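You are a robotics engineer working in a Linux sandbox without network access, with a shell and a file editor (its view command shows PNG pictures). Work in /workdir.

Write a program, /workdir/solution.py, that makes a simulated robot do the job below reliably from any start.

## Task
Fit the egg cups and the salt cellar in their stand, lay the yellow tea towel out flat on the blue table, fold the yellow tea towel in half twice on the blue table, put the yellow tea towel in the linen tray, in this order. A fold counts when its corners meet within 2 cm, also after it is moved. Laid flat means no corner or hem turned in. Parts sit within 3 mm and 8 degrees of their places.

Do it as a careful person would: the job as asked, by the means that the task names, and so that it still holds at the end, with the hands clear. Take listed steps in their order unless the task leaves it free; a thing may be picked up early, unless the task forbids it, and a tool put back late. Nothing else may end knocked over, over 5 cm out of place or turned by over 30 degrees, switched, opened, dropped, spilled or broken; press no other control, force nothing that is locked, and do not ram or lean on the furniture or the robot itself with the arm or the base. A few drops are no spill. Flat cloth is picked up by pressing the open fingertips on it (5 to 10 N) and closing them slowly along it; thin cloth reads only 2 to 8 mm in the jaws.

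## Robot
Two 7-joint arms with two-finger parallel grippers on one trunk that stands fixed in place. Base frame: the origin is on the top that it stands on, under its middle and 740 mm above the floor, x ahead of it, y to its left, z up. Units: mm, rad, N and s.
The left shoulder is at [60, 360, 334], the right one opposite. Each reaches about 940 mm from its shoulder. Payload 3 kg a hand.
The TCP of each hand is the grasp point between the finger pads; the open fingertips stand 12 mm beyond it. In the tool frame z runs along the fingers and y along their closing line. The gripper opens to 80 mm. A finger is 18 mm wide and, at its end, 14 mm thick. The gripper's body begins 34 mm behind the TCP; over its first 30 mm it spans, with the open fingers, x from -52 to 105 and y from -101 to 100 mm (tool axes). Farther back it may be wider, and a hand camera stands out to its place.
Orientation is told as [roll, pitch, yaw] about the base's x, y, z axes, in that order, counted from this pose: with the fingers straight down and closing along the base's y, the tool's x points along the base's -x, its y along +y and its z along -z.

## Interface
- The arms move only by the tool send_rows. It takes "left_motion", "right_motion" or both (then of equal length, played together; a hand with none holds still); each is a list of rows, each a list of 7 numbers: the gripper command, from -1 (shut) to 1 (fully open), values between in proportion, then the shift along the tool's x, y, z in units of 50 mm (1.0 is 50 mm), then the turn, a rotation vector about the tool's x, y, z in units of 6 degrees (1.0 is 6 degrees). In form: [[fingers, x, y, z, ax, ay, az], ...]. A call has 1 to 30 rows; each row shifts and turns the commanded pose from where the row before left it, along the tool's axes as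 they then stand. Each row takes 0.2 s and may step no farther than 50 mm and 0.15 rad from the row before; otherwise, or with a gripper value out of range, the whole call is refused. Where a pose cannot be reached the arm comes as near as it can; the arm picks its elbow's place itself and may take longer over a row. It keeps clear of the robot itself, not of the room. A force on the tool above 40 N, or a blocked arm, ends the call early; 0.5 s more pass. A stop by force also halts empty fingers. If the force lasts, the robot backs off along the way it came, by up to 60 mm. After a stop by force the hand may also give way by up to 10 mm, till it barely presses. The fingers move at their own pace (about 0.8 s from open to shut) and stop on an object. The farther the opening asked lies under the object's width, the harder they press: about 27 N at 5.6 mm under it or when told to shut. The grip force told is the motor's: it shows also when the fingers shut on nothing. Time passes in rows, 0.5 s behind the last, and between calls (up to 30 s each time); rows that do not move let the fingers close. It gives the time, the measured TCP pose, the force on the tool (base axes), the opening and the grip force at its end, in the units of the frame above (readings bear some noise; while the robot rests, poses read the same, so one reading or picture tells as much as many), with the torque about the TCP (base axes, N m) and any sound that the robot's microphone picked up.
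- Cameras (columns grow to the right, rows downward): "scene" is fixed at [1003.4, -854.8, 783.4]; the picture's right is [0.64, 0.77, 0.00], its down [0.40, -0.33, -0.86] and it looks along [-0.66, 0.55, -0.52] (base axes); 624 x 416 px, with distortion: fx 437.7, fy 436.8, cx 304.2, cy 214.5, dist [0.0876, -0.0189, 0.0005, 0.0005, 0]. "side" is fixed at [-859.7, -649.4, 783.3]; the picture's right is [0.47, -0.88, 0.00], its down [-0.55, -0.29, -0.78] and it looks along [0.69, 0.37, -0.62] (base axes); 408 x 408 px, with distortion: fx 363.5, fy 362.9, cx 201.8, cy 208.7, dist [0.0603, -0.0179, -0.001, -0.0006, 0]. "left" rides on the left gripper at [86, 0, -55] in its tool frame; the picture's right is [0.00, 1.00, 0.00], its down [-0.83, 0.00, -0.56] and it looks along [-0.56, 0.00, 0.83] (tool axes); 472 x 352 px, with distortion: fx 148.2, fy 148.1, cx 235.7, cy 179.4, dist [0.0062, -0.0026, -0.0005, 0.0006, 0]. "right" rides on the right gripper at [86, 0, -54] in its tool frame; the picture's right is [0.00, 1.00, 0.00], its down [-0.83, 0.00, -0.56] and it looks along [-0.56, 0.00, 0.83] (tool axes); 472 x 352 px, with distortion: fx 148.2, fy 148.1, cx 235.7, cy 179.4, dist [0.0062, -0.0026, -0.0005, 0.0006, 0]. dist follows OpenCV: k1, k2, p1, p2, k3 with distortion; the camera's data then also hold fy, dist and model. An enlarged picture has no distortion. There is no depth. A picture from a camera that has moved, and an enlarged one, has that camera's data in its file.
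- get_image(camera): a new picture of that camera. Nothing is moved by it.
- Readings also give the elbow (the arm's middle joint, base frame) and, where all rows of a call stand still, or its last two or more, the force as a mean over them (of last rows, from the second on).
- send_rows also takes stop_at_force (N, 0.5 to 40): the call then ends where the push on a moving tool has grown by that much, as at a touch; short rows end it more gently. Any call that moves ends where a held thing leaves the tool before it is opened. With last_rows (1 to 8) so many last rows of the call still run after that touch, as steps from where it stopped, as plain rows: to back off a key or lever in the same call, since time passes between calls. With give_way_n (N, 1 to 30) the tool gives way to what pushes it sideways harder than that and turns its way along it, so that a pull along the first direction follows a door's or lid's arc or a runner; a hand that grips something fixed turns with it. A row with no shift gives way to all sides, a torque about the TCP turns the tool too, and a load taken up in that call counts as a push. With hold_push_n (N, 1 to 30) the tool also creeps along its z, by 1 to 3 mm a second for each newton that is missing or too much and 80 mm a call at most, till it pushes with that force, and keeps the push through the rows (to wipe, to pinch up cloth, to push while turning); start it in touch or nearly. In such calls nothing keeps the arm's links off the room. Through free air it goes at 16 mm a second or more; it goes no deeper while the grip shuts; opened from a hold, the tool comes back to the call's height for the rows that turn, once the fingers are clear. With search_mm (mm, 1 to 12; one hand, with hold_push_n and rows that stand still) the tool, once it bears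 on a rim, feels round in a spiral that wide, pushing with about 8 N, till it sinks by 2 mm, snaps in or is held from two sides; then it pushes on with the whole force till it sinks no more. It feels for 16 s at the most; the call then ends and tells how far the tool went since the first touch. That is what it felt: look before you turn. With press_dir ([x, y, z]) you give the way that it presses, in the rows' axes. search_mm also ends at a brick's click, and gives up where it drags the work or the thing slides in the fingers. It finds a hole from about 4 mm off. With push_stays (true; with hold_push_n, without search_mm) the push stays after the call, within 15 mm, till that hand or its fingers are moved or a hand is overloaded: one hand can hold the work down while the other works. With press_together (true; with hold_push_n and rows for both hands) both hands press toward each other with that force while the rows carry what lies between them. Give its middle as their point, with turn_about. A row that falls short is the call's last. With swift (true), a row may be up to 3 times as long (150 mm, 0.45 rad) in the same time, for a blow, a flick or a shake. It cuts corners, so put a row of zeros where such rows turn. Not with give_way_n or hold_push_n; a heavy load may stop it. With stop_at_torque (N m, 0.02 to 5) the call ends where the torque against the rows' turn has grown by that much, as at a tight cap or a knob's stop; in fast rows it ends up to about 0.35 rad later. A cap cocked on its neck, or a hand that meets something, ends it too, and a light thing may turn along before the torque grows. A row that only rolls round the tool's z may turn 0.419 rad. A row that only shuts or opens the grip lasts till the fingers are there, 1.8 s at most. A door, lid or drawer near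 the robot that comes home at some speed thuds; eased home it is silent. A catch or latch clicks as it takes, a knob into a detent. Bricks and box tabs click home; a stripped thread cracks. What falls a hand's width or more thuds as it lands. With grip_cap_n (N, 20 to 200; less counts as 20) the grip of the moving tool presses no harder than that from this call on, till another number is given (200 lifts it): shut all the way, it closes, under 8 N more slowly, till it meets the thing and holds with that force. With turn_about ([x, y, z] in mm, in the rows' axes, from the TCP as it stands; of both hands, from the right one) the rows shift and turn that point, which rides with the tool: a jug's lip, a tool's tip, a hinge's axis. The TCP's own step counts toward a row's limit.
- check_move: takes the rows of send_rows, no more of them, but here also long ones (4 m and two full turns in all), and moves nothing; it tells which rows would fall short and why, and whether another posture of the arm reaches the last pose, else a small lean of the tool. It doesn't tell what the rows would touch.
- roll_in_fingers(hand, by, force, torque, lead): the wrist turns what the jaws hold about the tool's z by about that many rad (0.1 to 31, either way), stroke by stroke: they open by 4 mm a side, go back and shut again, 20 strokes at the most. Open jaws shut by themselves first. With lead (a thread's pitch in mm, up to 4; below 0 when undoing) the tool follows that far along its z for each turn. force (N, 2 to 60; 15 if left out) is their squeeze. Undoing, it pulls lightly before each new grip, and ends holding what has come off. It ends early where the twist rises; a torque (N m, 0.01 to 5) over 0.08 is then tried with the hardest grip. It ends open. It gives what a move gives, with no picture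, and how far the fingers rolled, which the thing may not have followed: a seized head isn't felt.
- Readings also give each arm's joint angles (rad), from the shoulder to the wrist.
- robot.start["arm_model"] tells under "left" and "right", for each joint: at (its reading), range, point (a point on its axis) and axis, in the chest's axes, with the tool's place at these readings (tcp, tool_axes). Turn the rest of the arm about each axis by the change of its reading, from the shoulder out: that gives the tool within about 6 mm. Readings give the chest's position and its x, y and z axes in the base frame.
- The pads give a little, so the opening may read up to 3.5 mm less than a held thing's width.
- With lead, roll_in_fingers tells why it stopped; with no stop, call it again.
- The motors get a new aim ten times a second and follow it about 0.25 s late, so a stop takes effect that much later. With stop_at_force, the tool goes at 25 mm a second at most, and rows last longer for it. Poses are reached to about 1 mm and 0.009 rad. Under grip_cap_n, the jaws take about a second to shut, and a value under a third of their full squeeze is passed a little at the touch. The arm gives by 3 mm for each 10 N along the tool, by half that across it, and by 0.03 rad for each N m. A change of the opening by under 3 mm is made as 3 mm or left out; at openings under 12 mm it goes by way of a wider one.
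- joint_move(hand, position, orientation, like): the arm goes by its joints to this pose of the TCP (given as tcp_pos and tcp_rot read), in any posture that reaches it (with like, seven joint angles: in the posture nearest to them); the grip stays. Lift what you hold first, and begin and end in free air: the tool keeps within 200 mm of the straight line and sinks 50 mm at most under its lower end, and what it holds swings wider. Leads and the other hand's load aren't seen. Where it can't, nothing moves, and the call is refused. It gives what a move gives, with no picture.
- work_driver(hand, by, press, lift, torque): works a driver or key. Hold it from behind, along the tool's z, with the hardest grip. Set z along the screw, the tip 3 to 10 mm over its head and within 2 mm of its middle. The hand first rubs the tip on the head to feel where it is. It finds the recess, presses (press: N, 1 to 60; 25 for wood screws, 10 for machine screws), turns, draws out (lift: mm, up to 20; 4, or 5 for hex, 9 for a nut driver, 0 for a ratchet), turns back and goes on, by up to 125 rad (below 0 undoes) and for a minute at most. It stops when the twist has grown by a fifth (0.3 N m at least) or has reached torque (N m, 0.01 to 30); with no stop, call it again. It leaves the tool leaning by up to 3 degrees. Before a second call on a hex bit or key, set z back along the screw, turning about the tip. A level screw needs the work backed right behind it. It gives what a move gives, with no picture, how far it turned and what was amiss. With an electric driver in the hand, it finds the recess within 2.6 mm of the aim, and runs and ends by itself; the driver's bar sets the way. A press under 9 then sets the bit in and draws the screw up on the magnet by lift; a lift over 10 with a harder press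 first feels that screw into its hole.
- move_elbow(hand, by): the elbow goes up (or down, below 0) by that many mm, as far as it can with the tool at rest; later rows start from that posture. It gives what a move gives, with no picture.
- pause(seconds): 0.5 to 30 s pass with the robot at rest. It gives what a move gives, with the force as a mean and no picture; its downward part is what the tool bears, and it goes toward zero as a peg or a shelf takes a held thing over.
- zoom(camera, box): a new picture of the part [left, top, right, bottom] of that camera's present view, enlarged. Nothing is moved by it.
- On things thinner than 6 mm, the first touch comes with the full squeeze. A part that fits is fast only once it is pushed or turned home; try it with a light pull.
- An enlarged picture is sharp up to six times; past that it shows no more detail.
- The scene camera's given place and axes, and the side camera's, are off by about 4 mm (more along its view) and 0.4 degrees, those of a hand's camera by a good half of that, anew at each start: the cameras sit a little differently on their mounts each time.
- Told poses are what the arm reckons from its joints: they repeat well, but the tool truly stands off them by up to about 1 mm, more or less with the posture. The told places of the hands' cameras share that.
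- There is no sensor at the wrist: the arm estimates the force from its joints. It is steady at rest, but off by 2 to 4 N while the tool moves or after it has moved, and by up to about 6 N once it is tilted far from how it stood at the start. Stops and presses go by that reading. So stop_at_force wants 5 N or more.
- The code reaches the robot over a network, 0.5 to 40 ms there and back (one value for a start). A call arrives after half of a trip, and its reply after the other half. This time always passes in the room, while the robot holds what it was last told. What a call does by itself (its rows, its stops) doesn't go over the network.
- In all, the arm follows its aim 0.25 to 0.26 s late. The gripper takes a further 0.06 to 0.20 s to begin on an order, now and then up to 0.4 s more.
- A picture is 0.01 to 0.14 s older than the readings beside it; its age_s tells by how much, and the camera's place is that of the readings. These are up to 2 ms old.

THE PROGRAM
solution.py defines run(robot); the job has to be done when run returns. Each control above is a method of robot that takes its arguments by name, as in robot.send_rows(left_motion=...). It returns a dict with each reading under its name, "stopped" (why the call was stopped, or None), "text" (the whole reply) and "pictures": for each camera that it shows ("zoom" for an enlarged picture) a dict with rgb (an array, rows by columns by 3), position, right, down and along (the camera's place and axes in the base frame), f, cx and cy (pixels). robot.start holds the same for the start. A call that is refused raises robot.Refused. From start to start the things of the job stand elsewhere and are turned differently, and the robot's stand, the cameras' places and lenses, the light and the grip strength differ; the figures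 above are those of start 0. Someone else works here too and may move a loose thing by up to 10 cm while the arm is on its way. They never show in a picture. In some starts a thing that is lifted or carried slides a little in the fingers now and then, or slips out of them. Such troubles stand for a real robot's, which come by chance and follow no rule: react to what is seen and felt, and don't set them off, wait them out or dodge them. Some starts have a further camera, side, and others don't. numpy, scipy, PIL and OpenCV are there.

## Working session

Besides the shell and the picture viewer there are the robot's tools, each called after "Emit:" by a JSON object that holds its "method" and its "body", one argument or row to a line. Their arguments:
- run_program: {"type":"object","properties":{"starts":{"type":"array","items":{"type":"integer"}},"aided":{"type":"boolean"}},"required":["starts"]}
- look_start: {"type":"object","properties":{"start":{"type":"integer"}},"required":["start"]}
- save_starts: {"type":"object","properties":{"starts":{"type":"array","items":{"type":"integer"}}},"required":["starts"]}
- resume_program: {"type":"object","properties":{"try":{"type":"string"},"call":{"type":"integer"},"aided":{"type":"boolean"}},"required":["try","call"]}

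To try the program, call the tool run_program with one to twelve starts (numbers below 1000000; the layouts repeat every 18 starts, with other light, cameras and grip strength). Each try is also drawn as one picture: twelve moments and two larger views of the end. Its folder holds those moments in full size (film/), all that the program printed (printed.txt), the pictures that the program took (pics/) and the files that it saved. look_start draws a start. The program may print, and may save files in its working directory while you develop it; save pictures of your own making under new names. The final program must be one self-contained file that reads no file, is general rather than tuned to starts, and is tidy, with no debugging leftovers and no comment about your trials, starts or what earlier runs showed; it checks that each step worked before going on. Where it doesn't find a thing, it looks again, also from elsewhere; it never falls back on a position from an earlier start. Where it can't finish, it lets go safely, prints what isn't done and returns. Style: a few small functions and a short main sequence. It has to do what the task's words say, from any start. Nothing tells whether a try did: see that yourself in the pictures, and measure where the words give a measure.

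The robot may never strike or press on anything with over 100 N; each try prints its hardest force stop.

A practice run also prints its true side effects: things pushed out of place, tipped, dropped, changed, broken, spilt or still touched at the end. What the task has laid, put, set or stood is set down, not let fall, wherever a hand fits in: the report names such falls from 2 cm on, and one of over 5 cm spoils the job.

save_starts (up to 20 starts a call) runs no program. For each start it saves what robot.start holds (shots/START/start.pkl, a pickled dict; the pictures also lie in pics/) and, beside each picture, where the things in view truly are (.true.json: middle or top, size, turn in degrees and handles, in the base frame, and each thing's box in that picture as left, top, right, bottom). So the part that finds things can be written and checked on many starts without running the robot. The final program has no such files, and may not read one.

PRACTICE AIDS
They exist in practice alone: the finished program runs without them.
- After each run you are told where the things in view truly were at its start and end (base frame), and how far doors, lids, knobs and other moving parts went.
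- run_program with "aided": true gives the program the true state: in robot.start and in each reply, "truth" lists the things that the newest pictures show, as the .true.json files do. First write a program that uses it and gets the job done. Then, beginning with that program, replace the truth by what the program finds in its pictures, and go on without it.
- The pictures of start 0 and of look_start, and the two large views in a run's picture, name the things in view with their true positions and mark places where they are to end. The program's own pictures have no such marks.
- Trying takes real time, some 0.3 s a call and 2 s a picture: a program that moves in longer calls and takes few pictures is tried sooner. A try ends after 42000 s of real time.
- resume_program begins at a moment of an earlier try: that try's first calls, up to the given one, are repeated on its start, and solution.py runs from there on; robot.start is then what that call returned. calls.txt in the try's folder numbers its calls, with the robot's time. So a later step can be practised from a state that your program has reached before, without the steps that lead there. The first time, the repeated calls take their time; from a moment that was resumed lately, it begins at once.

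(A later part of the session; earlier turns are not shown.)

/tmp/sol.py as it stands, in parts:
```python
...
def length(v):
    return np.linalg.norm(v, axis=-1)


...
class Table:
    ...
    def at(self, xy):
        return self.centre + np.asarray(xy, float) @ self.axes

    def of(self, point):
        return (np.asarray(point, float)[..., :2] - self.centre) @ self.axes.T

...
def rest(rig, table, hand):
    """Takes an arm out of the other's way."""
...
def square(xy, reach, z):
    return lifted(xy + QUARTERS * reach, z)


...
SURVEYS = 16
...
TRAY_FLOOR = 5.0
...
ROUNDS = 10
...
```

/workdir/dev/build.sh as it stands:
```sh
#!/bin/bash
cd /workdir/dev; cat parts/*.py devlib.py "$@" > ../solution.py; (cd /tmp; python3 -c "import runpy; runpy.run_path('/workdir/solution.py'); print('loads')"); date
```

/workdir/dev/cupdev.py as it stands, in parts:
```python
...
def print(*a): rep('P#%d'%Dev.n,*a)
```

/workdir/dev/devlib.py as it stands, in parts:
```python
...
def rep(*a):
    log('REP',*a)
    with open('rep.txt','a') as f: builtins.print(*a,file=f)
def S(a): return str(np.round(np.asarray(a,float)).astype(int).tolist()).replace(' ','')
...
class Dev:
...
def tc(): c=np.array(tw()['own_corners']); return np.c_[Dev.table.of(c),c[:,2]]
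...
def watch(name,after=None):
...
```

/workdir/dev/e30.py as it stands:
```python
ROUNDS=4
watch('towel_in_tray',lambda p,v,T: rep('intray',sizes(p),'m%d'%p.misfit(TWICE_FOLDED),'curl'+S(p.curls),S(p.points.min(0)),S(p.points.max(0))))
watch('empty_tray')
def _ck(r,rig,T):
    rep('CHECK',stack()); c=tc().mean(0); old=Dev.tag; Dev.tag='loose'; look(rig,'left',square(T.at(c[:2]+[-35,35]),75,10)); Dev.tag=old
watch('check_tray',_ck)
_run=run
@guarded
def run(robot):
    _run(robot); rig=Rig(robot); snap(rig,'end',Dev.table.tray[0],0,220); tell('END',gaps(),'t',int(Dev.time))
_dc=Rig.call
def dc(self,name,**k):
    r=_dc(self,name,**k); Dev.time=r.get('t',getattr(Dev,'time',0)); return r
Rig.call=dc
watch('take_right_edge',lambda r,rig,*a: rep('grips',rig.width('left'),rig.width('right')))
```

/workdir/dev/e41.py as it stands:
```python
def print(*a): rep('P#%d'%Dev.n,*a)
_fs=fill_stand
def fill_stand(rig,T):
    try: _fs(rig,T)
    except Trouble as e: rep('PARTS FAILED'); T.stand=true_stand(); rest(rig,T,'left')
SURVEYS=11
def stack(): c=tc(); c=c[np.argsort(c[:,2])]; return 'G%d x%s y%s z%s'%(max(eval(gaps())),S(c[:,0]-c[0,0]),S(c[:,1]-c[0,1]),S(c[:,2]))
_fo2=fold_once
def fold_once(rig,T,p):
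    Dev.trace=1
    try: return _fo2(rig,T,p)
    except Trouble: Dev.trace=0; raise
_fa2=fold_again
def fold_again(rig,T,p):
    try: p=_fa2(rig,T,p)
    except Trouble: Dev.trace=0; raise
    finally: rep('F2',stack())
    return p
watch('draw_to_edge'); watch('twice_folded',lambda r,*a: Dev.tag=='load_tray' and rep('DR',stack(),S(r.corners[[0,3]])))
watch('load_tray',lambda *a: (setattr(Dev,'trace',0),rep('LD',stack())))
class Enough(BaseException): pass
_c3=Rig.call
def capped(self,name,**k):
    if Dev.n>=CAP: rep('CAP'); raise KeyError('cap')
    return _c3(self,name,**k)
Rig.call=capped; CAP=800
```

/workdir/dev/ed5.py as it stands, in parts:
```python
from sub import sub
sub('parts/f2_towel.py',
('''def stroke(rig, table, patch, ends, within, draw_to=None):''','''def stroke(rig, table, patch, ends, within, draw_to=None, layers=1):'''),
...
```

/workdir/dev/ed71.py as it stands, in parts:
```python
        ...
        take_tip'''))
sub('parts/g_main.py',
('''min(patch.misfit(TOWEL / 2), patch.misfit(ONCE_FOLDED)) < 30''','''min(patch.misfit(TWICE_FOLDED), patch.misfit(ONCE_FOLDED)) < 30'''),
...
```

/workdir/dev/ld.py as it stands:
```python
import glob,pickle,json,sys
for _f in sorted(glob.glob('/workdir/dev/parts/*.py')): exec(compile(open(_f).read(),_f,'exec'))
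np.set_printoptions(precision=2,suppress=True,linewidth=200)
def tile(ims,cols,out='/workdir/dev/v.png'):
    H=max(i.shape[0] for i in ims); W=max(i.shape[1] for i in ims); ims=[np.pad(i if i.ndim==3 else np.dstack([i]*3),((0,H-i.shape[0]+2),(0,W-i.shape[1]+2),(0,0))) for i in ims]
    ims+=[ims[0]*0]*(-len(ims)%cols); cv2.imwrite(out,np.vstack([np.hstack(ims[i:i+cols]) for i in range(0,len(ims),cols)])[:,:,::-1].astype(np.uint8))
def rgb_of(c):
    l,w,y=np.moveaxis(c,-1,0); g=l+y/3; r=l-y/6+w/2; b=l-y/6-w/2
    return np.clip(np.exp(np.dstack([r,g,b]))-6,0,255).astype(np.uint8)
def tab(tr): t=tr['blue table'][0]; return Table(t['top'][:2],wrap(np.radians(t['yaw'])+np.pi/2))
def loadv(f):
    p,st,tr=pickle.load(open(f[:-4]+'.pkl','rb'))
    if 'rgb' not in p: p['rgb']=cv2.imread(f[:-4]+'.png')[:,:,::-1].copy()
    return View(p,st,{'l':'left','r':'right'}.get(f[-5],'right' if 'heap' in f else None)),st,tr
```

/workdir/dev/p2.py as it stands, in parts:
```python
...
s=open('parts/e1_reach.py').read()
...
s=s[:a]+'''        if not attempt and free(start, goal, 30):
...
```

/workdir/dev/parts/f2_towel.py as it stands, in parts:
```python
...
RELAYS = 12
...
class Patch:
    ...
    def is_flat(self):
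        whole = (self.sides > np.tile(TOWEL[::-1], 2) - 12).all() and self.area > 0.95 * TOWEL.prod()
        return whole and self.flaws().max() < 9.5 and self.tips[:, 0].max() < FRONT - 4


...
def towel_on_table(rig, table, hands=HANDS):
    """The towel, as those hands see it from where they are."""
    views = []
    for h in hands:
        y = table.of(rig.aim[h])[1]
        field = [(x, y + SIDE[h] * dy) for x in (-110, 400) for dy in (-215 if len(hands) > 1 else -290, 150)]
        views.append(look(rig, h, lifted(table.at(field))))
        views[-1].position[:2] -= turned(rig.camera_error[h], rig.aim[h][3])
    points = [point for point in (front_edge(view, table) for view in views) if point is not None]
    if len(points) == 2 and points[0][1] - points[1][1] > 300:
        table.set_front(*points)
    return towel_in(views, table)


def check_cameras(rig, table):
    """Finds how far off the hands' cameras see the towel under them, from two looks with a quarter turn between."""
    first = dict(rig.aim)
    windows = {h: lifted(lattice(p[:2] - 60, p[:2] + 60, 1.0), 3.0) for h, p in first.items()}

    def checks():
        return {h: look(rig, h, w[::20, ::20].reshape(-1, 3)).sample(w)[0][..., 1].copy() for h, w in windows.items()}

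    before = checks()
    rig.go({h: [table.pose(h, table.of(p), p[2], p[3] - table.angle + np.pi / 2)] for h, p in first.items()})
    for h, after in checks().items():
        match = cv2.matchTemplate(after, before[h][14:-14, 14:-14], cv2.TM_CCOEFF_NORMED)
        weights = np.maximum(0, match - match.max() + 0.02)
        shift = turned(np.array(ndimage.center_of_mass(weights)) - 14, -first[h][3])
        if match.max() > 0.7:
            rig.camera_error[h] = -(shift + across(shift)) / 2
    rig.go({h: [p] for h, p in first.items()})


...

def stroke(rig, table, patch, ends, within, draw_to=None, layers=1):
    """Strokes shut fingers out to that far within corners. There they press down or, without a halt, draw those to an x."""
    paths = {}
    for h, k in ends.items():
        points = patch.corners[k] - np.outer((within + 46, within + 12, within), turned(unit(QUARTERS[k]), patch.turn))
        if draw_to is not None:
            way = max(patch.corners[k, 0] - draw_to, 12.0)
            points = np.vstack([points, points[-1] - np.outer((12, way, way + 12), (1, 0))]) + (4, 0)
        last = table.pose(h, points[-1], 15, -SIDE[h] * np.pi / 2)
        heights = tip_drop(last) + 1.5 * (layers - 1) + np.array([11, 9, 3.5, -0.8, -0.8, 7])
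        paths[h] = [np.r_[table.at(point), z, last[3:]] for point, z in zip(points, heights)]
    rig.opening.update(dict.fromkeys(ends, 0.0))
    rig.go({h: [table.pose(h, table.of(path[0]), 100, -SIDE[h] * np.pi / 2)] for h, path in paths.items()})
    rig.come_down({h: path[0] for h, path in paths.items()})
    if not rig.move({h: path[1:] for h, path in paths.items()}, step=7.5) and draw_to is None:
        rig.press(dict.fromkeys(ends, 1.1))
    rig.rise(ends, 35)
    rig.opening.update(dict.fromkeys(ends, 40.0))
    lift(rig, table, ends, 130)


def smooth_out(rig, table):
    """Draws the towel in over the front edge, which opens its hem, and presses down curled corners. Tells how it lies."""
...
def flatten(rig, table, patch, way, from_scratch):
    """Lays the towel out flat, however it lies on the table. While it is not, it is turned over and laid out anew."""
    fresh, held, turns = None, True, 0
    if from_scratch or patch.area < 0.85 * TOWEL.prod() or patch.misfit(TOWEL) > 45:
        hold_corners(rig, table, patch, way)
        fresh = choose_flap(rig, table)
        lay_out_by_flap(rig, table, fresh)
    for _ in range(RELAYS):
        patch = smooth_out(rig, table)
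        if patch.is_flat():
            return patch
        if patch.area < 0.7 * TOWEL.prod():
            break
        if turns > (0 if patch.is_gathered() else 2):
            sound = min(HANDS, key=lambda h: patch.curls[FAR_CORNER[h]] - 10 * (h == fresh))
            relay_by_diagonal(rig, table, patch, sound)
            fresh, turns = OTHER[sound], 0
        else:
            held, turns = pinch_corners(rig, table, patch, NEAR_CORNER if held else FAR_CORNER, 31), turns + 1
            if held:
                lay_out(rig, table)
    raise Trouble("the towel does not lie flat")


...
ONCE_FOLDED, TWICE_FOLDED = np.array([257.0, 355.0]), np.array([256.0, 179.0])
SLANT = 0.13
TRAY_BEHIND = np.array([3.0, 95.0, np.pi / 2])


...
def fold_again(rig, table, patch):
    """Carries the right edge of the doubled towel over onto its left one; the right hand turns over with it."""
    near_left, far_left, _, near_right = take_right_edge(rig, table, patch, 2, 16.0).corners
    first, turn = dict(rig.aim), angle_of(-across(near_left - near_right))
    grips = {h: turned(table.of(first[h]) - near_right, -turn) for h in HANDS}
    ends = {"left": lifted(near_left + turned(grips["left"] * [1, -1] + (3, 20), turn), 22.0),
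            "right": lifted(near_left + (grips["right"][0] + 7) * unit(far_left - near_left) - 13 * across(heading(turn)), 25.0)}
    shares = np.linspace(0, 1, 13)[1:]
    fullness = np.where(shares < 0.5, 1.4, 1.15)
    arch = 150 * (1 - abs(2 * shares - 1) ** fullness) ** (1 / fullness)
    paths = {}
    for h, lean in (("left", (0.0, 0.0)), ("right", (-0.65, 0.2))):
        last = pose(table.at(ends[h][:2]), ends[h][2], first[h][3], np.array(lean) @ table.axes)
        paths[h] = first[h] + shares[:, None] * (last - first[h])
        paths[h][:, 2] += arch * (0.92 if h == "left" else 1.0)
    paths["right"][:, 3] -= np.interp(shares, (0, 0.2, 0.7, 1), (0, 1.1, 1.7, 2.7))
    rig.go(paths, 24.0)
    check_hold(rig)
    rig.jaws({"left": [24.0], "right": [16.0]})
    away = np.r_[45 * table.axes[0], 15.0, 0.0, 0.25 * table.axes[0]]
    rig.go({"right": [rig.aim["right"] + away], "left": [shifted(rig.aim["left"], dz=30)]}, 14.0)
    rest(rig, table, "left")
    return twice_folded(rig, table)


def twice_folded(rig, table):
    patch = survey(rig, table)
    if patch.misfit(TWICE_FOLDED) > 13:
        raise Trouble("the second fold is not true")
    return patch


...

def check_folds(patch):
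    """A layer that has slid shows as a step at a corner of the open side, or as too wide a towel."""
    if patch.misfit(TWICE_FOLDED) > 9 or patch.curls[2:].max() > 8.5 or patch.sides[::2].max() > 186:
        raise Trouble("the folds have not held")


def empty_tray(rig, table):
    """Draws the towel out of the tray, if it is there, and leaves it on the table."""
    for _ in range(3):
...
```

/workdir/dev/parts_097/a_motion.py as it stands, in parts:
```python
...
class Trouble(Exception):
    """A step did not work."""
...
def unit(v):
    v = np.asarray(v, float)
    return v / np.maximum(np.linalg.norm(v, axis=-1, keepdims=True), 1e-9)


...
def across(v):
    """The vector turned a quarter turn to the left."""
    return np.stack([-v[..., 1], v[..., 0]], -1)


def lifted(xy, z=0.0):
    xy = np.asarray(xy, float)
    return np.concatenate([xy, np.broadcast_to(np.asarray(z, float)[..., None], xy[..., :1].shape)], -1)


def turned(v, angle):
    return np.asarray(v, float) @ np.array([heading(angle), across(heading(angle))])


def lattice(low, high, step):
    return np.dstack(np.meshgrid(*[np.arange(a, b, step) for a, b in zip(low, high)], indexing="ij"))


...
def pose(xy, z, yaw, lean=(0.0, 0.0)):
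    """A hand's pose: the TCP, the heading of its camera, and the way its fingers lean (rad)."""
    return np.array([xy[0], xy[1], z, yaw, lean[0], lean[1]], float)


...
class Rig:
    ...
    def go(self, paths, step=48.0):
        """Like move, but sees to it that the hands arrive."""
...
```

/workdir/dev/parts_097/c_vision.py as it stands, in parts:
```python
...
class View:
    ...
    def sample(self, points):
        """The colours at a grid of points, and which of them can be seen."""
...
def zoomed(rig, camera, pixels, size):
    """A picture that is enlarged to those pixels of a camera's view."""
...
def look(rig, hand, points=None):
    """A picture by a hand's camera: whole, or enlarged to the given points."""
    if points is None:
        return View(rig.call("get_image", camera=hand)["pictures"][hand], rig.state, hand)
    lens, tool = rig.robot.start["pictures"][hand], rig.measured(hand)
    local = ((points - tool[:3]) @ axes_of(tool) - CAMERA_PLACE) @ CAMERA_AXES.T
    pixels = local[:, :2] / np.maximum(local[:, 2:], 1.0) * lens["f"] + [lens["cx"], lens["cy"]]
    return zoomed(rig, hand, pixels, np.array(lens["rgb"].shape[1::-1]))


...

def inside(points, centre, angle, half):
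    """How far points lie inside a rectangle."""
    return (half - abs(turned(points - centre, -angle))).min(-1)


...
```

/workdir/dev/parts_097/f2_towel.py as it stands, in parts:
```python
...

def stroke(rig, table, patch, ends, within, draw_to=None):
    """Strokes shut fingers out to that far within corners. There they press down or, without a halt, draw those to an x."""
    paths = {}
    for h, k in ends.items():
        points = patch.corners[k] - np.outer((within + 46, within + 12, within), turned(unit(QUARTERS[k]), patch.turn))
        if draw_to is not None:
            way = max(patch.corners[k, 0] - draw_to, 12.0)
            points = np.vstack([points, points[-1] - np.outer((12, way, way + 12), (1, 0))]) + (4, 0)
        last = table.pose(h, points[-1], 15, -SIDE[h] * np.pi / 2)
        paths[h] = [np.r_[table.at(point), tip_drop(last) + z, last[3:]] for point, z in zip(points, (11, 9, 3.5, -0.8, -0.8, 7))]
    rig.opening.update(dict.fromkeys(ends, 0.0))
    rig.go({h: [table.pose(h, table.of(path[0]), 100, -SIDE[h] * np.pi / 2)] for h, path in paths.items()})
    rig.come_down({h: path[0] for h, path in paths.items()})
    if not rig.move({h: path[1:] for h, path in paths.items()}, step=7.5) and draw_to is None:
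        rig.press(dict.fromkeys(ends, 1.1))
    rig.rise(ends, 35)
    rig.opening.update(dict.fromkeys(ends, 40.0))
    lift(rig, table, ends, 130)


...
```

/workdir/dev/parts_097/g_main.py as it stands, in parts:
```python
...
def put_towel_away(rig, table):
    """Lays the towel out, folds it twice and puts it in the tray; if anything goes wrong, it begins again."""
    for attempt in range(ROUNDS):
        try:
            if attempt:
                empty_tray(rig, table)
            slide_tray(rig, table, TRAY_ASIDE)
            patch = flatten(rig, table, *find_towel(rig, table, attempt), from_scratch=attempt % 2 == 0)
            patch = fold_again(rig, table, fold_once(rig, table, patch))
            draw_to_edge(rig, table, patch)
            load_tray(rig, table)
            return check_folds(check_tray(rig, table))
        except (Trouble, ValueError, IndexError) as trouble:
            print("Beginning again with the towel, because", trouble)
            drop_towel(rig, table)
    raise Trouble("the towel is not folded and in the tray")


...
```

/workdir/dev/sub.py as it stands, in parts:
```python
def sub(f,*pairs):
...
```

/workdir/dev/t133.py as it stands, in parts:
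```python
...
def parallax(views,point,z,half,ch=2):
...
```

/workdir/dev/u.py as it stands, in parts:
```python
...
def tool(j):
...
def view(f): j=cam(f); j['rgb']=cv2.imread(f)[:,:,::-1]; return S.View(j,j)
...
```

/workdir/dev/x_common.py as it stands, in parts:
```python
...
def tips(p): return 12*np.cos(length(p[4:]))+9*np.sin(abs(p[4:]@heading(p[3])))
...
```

View /workdir/dev/v.png

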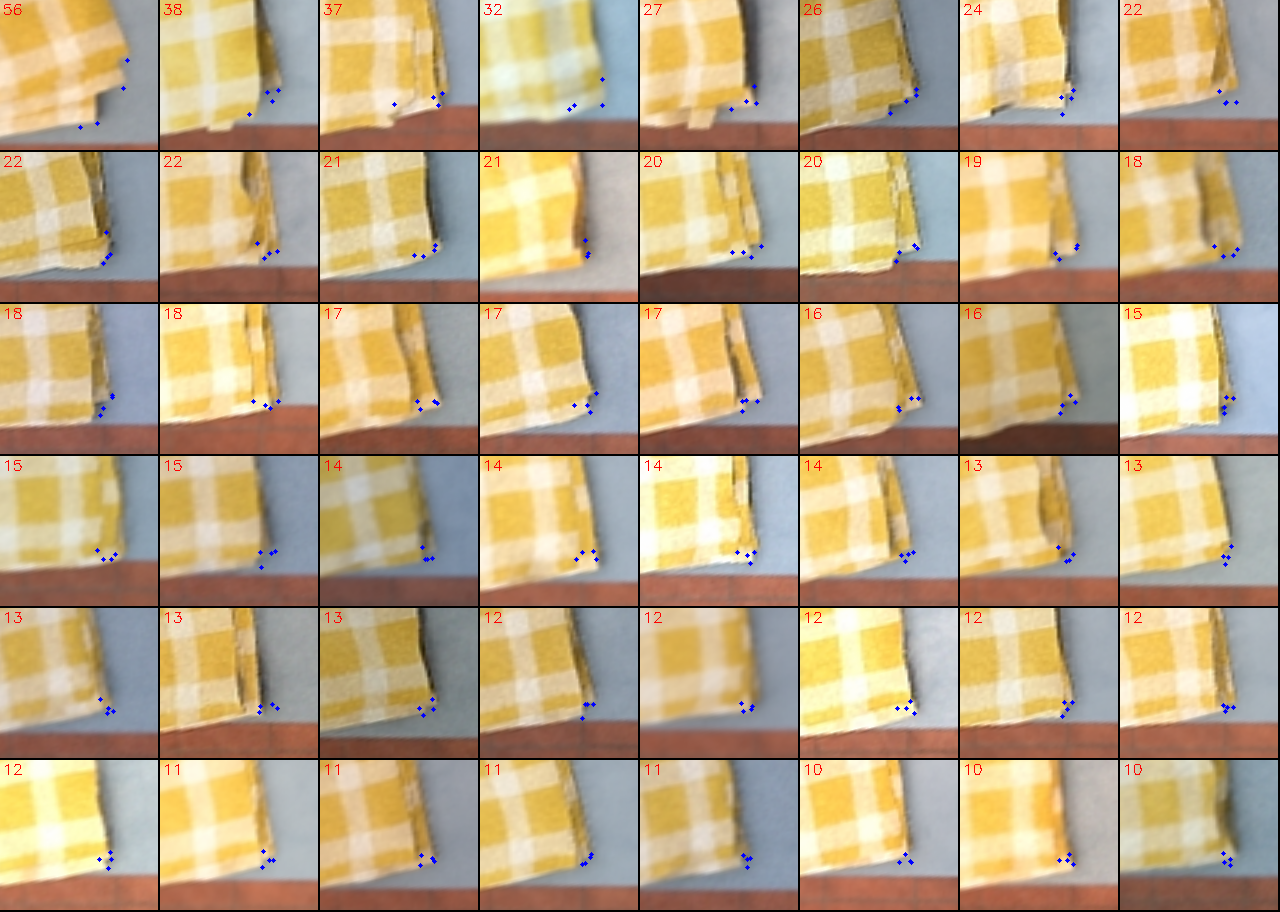

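```bash
cd /workdir/dev; cp -r parts parts_099; cat > ed100.py <<'EOF'
from sub import sub
sub('parts/c_vision.py',('''    return zoomed(rig, hand, pixels, np.array(lens["rgb"].shape[1::-1]))
''','''    view = zoomed(rig, hand, pixels, np.array(lens["rgb"].shape[1::-1]))
    view.position[:2] -= turned(rig.camera_error[hand], tool[3])
    return view
'''),('''def inside(points''','''def parallax(views, centre, z, half, channel):
    """How far a square at that height seems to shift from the first view to the second; not at all if they disagree."""
    grid = lifted(lattice(centre - half - 14, centre + half + 14, 0.5), z)
    before, after = (view.sample(grid)[0][..., channel].copy() for view in views)
    match = cv2.matchTemplate(after, before[28:-28, 28:-28], cv2.TM_CCOEFF_NORMED)
    return (np.array(ndimage.center_of_mass(np.maximum(0, match - match.max() + 0.02))) / 2 - 14) * (match.max() > 0.7)


def inside(points'''))
sub('parts/f2_towel.py',('''        views[-1].position[:2] -= turned(rig.camera_error[h], rig.aim[h][3])
''',''),('''    windows = {h: lifted(lattice(p[:2] - 60, p[:2] + 60, 1.0), 3.0) for h, p in first.items()}

    def checks():
        return {h: look(rig, h, w[::20, ::20].reshape(-1, 3)).sample(w)[0][..., 1].copy() for h, w in windows.items()}

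    before = checks()
''','''    before = {h: look(rig, h, square(p[:2], 55, 3)) for h, p in first.items()}
'''),('''    for h, after in checks().items():
        match = cv2.matchTemplate(after, before[h][14:-14, 14:-14], cv2.TM_CCOEFF_NORMED)
        weights = np.maximum(0, match - match.max() + 0.02)
        shift = turned(np.array(ndimage.center_of_mass(weights)) - 14, -first[h][3])
        if match.max() > 0.7:
            rig.camera_error[h] = -(shift + across(shift)) / 2
    rig.go({h: [p] for h, p in first.items()})
''','''    for h, p in first.items():
        shift = turned(parallax([before[h], look(rig, h, square(p[:2], 55, 3))], p[:2], 3.0, 46, 1), -p[3])
        rig.camera_error[h] = rig.camera_error[h] - (shift + across(shift)) / 2
    rig.go({h: [p] for h, p in first.items()})


def corner_rise(rig, table, hand, tip, middle, z=3.0):
    """How far a corner of the towel stands above the cloth toward its middle, from two looks with a step between."""
    first, corner, inward = rig.aim[hand], table.at(tip), unit(middle - tip) @ table.axes
    field = square(corner + 40 * inward, 60, z)
    views = [look(rig, hand, field)]
    rig.go({hand: [table.pose(hand, table.of(first) + (120, 0), first[2], first[3] - table.angle)]})
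    views.append(look(rig, hand, field))
    step = (views[0].position - views[1].position)[:2]
    heights = [parallax(views, corner + depth * inward, z, half, 2) @ step for depth, half in ((2, 7), (26, 14), (70, 25))]
    return (max(heights) - heights[-1]) * views[0].position[2] / (step @ step)
'''),('''draw_to=None, layers=1):''','''draw_to=None):'''),(''' + 1.5 * (layers - 1) + np''',''' + np'''),
('''    """Lays the towel out flat, however it lies on the table. While it is not, it is turned over and laid out anew."""''',
'''    """Lays the towel out flat, however it lies on the table. While it is not, it is turned over and laid out anew.

    Most care goes to the far right corner: it ends on top of the folds, where nothing keeps it from curling up.
    """'''),
('''    for _ in range(RELAYS):
        patch = smooth_out(rig, table)
        if patch.is_flat():''','''    for relay in range(RELAYS):
        patch = smooth_out(rig, table)
        if patch.is_flat() and corner_rise(rig, table, "right", patch.tips[2], patch.tips[0]) < 4.5 + relay / 2:'''),
('''    rest(rig, table, "left")
    return twice_folded(rig, table)
''','''    rest(rig, table, "left")
    patch = twice_folded(rig, table)
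    if corner_rise(rig, table, "left", patch.tips[1], patch.tips[3]) > MOST_RISE:
        raise Trouble("a corner stands up from the second fold")
    return patch
'''),('''SLANT = 0.13
''','''SLANT = 0.13
MOST_RISE = 12.0
'''),('''def check_folds(patch):''','''def check_folds(rig, table, patch):'''),('''        raise Trouble("the folds have not held")
''','''        raise Trouble("the folds have not held")
    middle, angle = table.tray
    if corner_rise(rig, table, "left", middle + turned(patch.tips[3], angle), middle, TRAY_FLOOR + 4) > MOST_RISE:
        raise Trouble("a corner stands up from the folds")
'''))
sub('parts/g_main.py',('check_folds(check_tray','check_folds(rig, table, check_tray'))
EOF
python3 ed100.py; grep -n "camera_error\|def square" -A1 parts/a_motion.py; cat m1.py; sed -n 1,200p mock.py | head -120
```

```text
101:        self.camera_error = {h: np.zeros(2) for h in HANDS}
102-        self.last_posture = {}
def see_tray(rig,T): hover(rig,T,'left',np.maximum(T.tray[0],(120,0)),350,-np.pi/2)
def P(c,s,a=0):
    g=lattice((-160,-330),(374,560),2.); return Patch(g,inside(g,np.array(c),a,np.array(s)/2)>0,np.zeros(g.shape[:2]+(3,)))
@guarded
def run(robot):
    global towel_on_table
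    rig=Rig(robot); T=find_table(rig); T.stand=true_stand(); home=np.r_[T.tray]; rep(S(home*[1,1,57.3])); rest(rig,T,'left')
    slide_tray(rig,T,TRAY_ASIDE); towel_on_table=lambda *a: P((190,100),(350,505)); p=survey(rig,T)
    if VAR:
        globals()["towel_in"]=lambda *a: p; globals()["stretch"]=lambda rig,T,m: m
        rest(rig,T,'left'); fetch_towel(rig,T); survey(rig,T); hold_corners(rig,T,p,(1,.25)); lay_out_by_flap(rig,T,choose_flap(rig,T)); survey(rig,T); relay_by_diagonal(rig,T,p,'left'); survey(rig,T); relay_by_diagonal(rig,T,p,'right'); survey(rig,T)
        pinch_corners(rig,T,p,FAR_CORNER,31); lay_out(rig,T); pinch_corners(rig,T,survey(rig,T),NEAR_CORNER,31); lay_out(rig,T); survey(rig,T)
    check_cameras(rig,T); stroke(rig,T,P((265,100),(350,505)),NEAR_CORNER,30,NEAR_HEM); survey(rig,T); stroke(rig,T,p,FAR_CORNER,6); stroke(rig,T,p,NEAR_CORNER,6); survey(rig,T)
    y=max(T.of(holes_of(T.stand,CUP))[:,1].max()+292,-10); rep('y',y); T.obstacles=np.vstack([T.obstacles]+[Part(CUP,h,8.).balls() for h in holes_of(T.stand,CUP)])
    towel_on_table=lambda *a: P((255,y+15),(256,355),.11); p=fold_once(rig,T,p)
    towel_on_table=lambda *a: P((243,y+103),(256,180),.11); p=fold_again(rig,T,p); draw_to_edge(rig,T,p); towel_on_table=lambda *a: P((280,y+105),(256,180),.13)
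    load_tray(rig,T); slide_tray(rig,T,(160.,280.,home[2]),home); rest(rig,T,'left')
import sys,os,shutil,pickle,numpy as np,cv2
sys.path.insert(0,'/workdir/dev'); import util
from scipy.spatial.transform import Rotation as R
i=int(sys.argv[1]); d='/tmp/mock_start%d'%i; shutil.rmtree(d,ignore_errors=True); os.makedirs(d); os.chdir(d)
G={}; exec(compile(open('/workdir/solution.py').read(),'solution.py','exec'),G)
class Robot:
    class Refused(Exception): pass
    def __init__(s):
        s.start=util.load(i%18); s.truth=s.start['truth']=util.truth(i%18); s.st={k:v for k,v in s.start.items() if k not in('pictures','arm_model')}; s.st['text']=''; s.st['stopped']=None
        t=[x for x in s.truth if x['name']=='blue table'][0]; s.T=G['Table'](t['top'][:2],G['wrap'](np.radians(t['yaw'])+np.pi/2)); s.worst=0
    def ax(s,h): return R.from_euler('xyz',s.st[h+'_tcp_rot']).as_matrix()@G['DOWN']
    def put(s,h,p,A):
        s.st[h+'_tcp_pos']=list(p); s.st[h+'_tcp_rot']=list(R.from_matrix(A@G['DOWN']).as_euler('xyz'))
        lean=G['unit'](A[:2,2])*np.arctan2(np.hypot(*A[:2,2]),-A[2,2]); tw=G['axes_of'](G['pose']((0,0),0,0,lean)).T@A; P=np.r_[p,np.arctan2(tw[0,1],tw[0,0]),lean]
        Q=G['postures'](h,P,np.linspace(-3.6,2.05,400)); Q=Q[((Q>G['JOINT_LOW'])&(Q<G['JOINT_HIGH'])).all(1)]
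        if not len(Q): print('UNREACHABLE',G['Dev'].n,G['Dev'].tag,h,s.T.of(p).round(),P[2:].round(2)); return
        q=Q[np.argmin(((Q-s.st[h+'_joint angles'])**2).sum(1)+.02*Q[:,2]**2)]; s.st[h+'_joint angles']=list(q); s.st[h+'_elbow']=list(G['arm_balls'](h,q)[5:7,:3].mean(0))
    def send_rows(s,**k):
        n=0
        for j in range(30):
            for h in G['HANDS']:
                rows=k.get(h+'_motion',[]); assert len(rows)<=30; n=max(n,len(rows))
                if j<len(rows):
                    r=rows[j]; A=s.ax(h); assert np.linalg.norm(r[1:4])<=1.0001 and np.linalg.norm(r[4:])*np.radians(6)<=.1501 and abs(r[0])<=1,r
                    s.put(h,s.st[h+'_tcp_pos']+A@r[1:4]*50,A@R.from_rotvec(np.array(r[4:])*np.radians(6)).as_matrix()); s.st[h+'_width']=max(2.5,(r[0]+1)*40); s.st[h+'_grip_force']=25.*(r[0]==-1)
            if j<n:
                g=G['gap'](*[G['arm_balls'](h,s.st[h+'_joint angles']) for h in G['HANDS']]); m=min(G['gap'](G['arm_balls'](h,s.st[h+'_joint angles']),G['MAST_BALLS']) for h in G['HANDS'])
                if min(g,m)<10 and j%3==0: 
                    a,b=[G['arm_balls'](h,s.st[h+'_joint angles']) for h in G['HANDS']]; D=np.linalg.norm(a[:,None,:3]-b[None,:,:3],axis=-1)-a[:,None,3]-b[None,:,3]; u,v=np.unravel_index(D.argmin(),D.shape)
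                    print('CLOSE',G['Dev'].n,G['Dev'].tag,int(g),int(m),u,v,*[G['S'](np.r_[s.T.of(x),x[2]]) for x in(a[u],b[v],s.st['left_tcp_pos'],s.st['right_tcp_pos'])],np.round(s.st['left_joint angles'],1),np.round(s.st['right_joint angles'],1))
        s.st['t']=round(s.st['t']+.2*n+.5,1); return dict(s.st)
    def joint_move(s,hand,position,orientation,like=None):
        s.st[hand+"_joint angles"]=like
        s.put(hand,np.array(position),R.from_euler("xyz",orientation).as_matrix()@G["DOWN"]); s.st[hand+"_joint angles"]=like; return dict(s.st)
    def move_elbow(s,**k): return dict(s.st)
    pause=move_elbow
    def check_move(s,**k): return {'text':'ok'}
    def zoom(s,camera,box): return {'pictures':{'zoom':s.get_image(camera)['pictures'][camera]},'truth':s.truth}
    def get_image(s,camera):
        p=dict(s.start['pictures'][camera])
        if camera in G['HANDS']:
            A=s.ax(camera); p['position']=s.st[camera+'_tcp_pos']+A@G['CAMERA_PLACE']; p['right'],p['down'],p['along']=G['CAMERA_AXES']@A.T
            x,y=np.meshgrid((np.arange(472)-p['cx'])/p['f'],(np.arange(352)-p['cy'])/p['f']); ray=x[...,None]*p['right']+y[...,None]*p['down']+p['along']
            X=s.T.of(p['position']-ray*p['position'][2]/np.minimum(ray[...,2:],-1e-3)); im=np.zeros((352,472,3),np.uint8); im[:]=(130,150,170); im[X[...,1]<-640]=(220,170,120)
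            im[(abs(X-[190,100])<[175,252]).all(-1)|(abs(X-[0,-800])<[70,100]).all(-1)]=(230,200,70); p['rgb']=im
        return {'pictures':{camera:p},'truth':s.truth}
r=Robot(); G['run'](r); print('t',r.st['t']); os.system('tail -%s rep.txt; grep -A25 Traceback log.txt'%(sys.argv[2] if len(sys.argv)>2 else 5))
```

```bash
cd /workdir/dev; cat > t135.py <<'EOF'
from ld import *
for d in sorted(glob.glob('../runs/099_start*')):
    out=[]
    for h in 'lr':
        fs=sorted(glob.glob(d+'/s*_check_cameras_%s.png'%h))
        if len(fs)<2: continue
        (a,st,_),(b,_,_)=loadv(fs[0]),loadv(fs[1]); H={'l':'left','r':'right'}[h]; p=np.array(st[H+'_tcp_pos']); s=turned(parallax([a,b],p[:2],3.,46,1),-st[H+'_tcp_rot'][2]); out.append(-(s+across(s))/2)
    print(*out,[l.strip() for l in open(d+'/rep.txt') if l.startswith('cam')])
EOF
python3 t135.py
cat > e63.py <<'EOF'
_px=parallax
def parallax(views,c,z,half,ch):
    r=_px(views,c,z,half,ch); s=(views[0].position-views[1].position)[:2]; Dev.hs=getattr(Dev,'hs',[])[-2:]+[r@s/(s@s)*views[0].position[2]]; return r
def _cr(r,rig,T,h,tip,*a):
    c=tc(); near=c[length(c[:,:2]-tip)<45]; rep('RISE %.1f'%r,S(Dev.hs),'true',S(np.sort(near[:,2])),'tip off',int(length(c[:,:2]-tip).min()))
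watch('corner_rise',_cr)
watch('trails',lambda r,*a: r or rep('no trail')); CAP=760; ROUNDS=3; SURVEYS=7
class Done(Exception): pass
_pta=put_towel_away
def put_towel_away(rig,T):
    global slide_tray
    try: _pta(rig,T); raise Done()
    finally: slide_tray=lambda *a: None
EOF
sed -i 's/towel_on_table=lambda \*a: P((255,y+15)/rep(corner_rise(rig,T,"right",p.tips[2],p.tips[0])); towel_on_table=lambda *a: P((255,y+15)/; s/    load_tray(rig,T); slide/    load_tray(rig,T); rest(rig,T,"right"); see_tray(rig,T); corner_rise(rig,T,"left",np.array([90.,-30]),T.tray[0]); slide/' m1.py; echo 'MOST_RISE=1e9' >> m1.py
./build.sh cupdev.py clothdev.py m1.py; (timeout 400 python3 mock.py 18 2 > /tmp/m18 2>&1 &  timeout 400 python3 mock.py 21 2 > /tmp/m21 2>&1; wait); timeout 400 python3 mock.py 26 2 > /tmp/m26 2>&1; tail -n 8 /tmp/m18 /tmp/m21 /tmp/m26 | cut -c1-200
```

```text
[ 0.32 -4.05] [ 2.13 -0.87] ['cam [0.3,-4.0] [2.1,-0.9]']
[0.69 1.26] [ 1.56 -0.68] ['cam [0.7,1.2] [1.6,-0.6]']
[-0.88 -1.61] [ 0.16 -1.8 ] ['cam [-1.0,-1.7] [0.2,-1.8]']
[-1.04  0.94] [-1.21  3.69] ['cam [-1.1,0.9] [-1.1,3.8]']
[-1.84 -3.36] [0.36 1.38] ['cam [-1.8,-3.3] [0.4,1.4]']
[1.45 1.75] [2.97 0.9 ] ['cam [1.4,1.8] [3.0,0.9]']
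[-0.3   1.79] [-1.61  1.54] ['cam [-0.3,1.8] [-1.7,1.6]']
[-0.31  4.15] [3.64 0.55] ['cam [-0.3,4.1] [3.7,0.4]']
loads
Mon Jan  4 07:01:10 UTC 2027
==> /tmp/m18 <==
CLOSE 40 fetch_towel 62 -16 0 10 [-282,-60,334] [-128,-77,364] [136,384,400] [29,45,130] [0.2 0.1 -0.1 1.7 0.0 1.3 -2.3] [-0.9 -1.2 1.7 2.0 1.3 1.3 -0.1]
CLOSE 41 fetch_towel 57 -20 0 10 [-282,-60,334] [-129,-75,337] [136,384,400] [29,45,102] [0.2 0.1 -0.1 1.7 0.0 1.3 -2.3] [-0.9 -1.3 1.8 2.0 1.4 1.3 -0.1]
CLOSE 42 fetch_towel 63 -17 0 10 [-282,-60,334] [-130,-70,287] [136,384,400] [29,45,45] [0.2 0.1 -0.1 1.7 0.0 1.3 -2.3] [-0.9 -1.3 1.9 2.0 1.5 1.2 -0.1]
CLOSE 43 fetch_towel 46 -36 0 10 [-282,-60,334] [-148,-79,288] [136,384,400] [6,45,53] [0.2 0.1 -0.1 1.7 0.0 1.3 -2.3] [-0.9 -1.4 1.8 2.0 1.5 1.3 -0.1]
CLOSE 44 fetch_towel 28 -28 0 10 [-282,-60,334] [-161,-88,335] [136,384,400] [-16,45,95] [0.2 0.1 -0.1 1.7 0.0 1.3 -2.3] [-0.9 -1.2 1.8 2.0 1.3 1.2 -0.0]
CLOSE 45  63 -29 0 10 [-280,-58,334] [-138,-105,390] [144,375,386] [13,23,154] [0.1 0.1 -0.0 1.8 0.0 1.2 -2.3] [-0.8 -1.1 1.7 2.1 1.3 1.3 -0.1]
CLOSE 45  166 -12 10 13 [80,175,589] [103,-44,469] [170,347,343] [103,-44,227] [0.3 0.2 -0.2 1.8 0.0 1.1 -2.2] [-0.6 -1.1 1.4 2.3 1.2 1.4 -0.4]
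t 707.0

==> /tmp/m21 <==
CLOSE 43 fetch_towel 6 -25 0 10 [-216,-95,334] [-114,-106,330] [135,373,400] [30,33,102] [-0.1 0.1 0.1 1.8 -0.0 1.3 -2.4] [-1.0 -1.4 1.8 1.8 1.4 1.3 0.0]
CLOSE 44 fetch_towel 18 -28 0 10 [-216,-95,334] [-112,-102,285] [135,373,400] [30,33,45] [-0.1 0.1 0.1 1.8 -0.0 1.3 -2.4] [-1.0 -1.4 1.9 1.8 1.4 1.2 0.0]
CLOSE 45 fetch_towel 2 -23 0 10 [-216,-95,334] [-129,-110,289] [135,373,400] [7,33,53] [-0.1 0.1 0.1 1.8 -0.0 1.3 -2.4] [-1.0 -1.4 1.9 1.8 1.4 1.3 0.1]
CLOSE 46 fetch_towel -21 -24 0 10 [-216,-95,334] [-147,-118,320] [135,373,400] [-15,33,95] [-0.1 0.1 0.1 1.8 -0.0 1.3 -2.4] [-0.9 -1.4 1.7 1.7 1.5 1.4 0.1]
CLOSE 47  7 -42 0 10 [-220,-100,334] [-128,-131,368] [144,364,386] [15,11,154] [-0.1 0.1 0.1 1.8 -0.0 1.2 -2.4] [-0.8 -1.4 1.6 1.9 1.4 1.5 -0.0]
CLOSE 47  89 -56 0 10 [-214,-92,334] [-66,-162,421] [169,336,343] [105,-55,227] [-0.2 0.1 0.3 1.9 -0.0 1.1 -2.3] [-0.8 -1.5 1.4 2.2 1.4 1.7 -0.4]
CLOSE 47  177 -30 5 11 [-147,-2,636] [79,-130,507] [195,308,300] [194,-122,300] [-0.2 0.2 0.4 2.0 -0.1 1.0 -2.2] [-0.8 -1.5 1.2 2.3 1.2 1.8 -0.8]
t 696.5

==> /tmp/m26 <==
ptak l2.5/25
tray #567 [103,309,-8]
t 682.7
```

```bash
cd /workdir/dev; grep -v 'CLOSE 4[0-9] \|CLOSE 3[0-9] ' /tmp/m18 /tmp/m21 | cut -c1-160; ./build.sh cupdev.py clothdev.py trace.py e41.py e30.py e63.py; grep -n "check_folds\|trailing" cupdev.py clothdev.py e41.py e30.py; python3 -m pyflakes /tmp/sol.py 2>/dev/null | head
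```

```text
/tmp/m18:ptak l2.5/25
/tmp/m18:tray #569 [44,366,-6]
/tmp/m18:t 707.0
/tmp/m21:ptak l2.5/25
/tmp/m21:tray #572 [49,377,-6]
/tmp/m21:t 696.5
loads
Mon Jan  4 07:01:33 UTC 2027
```

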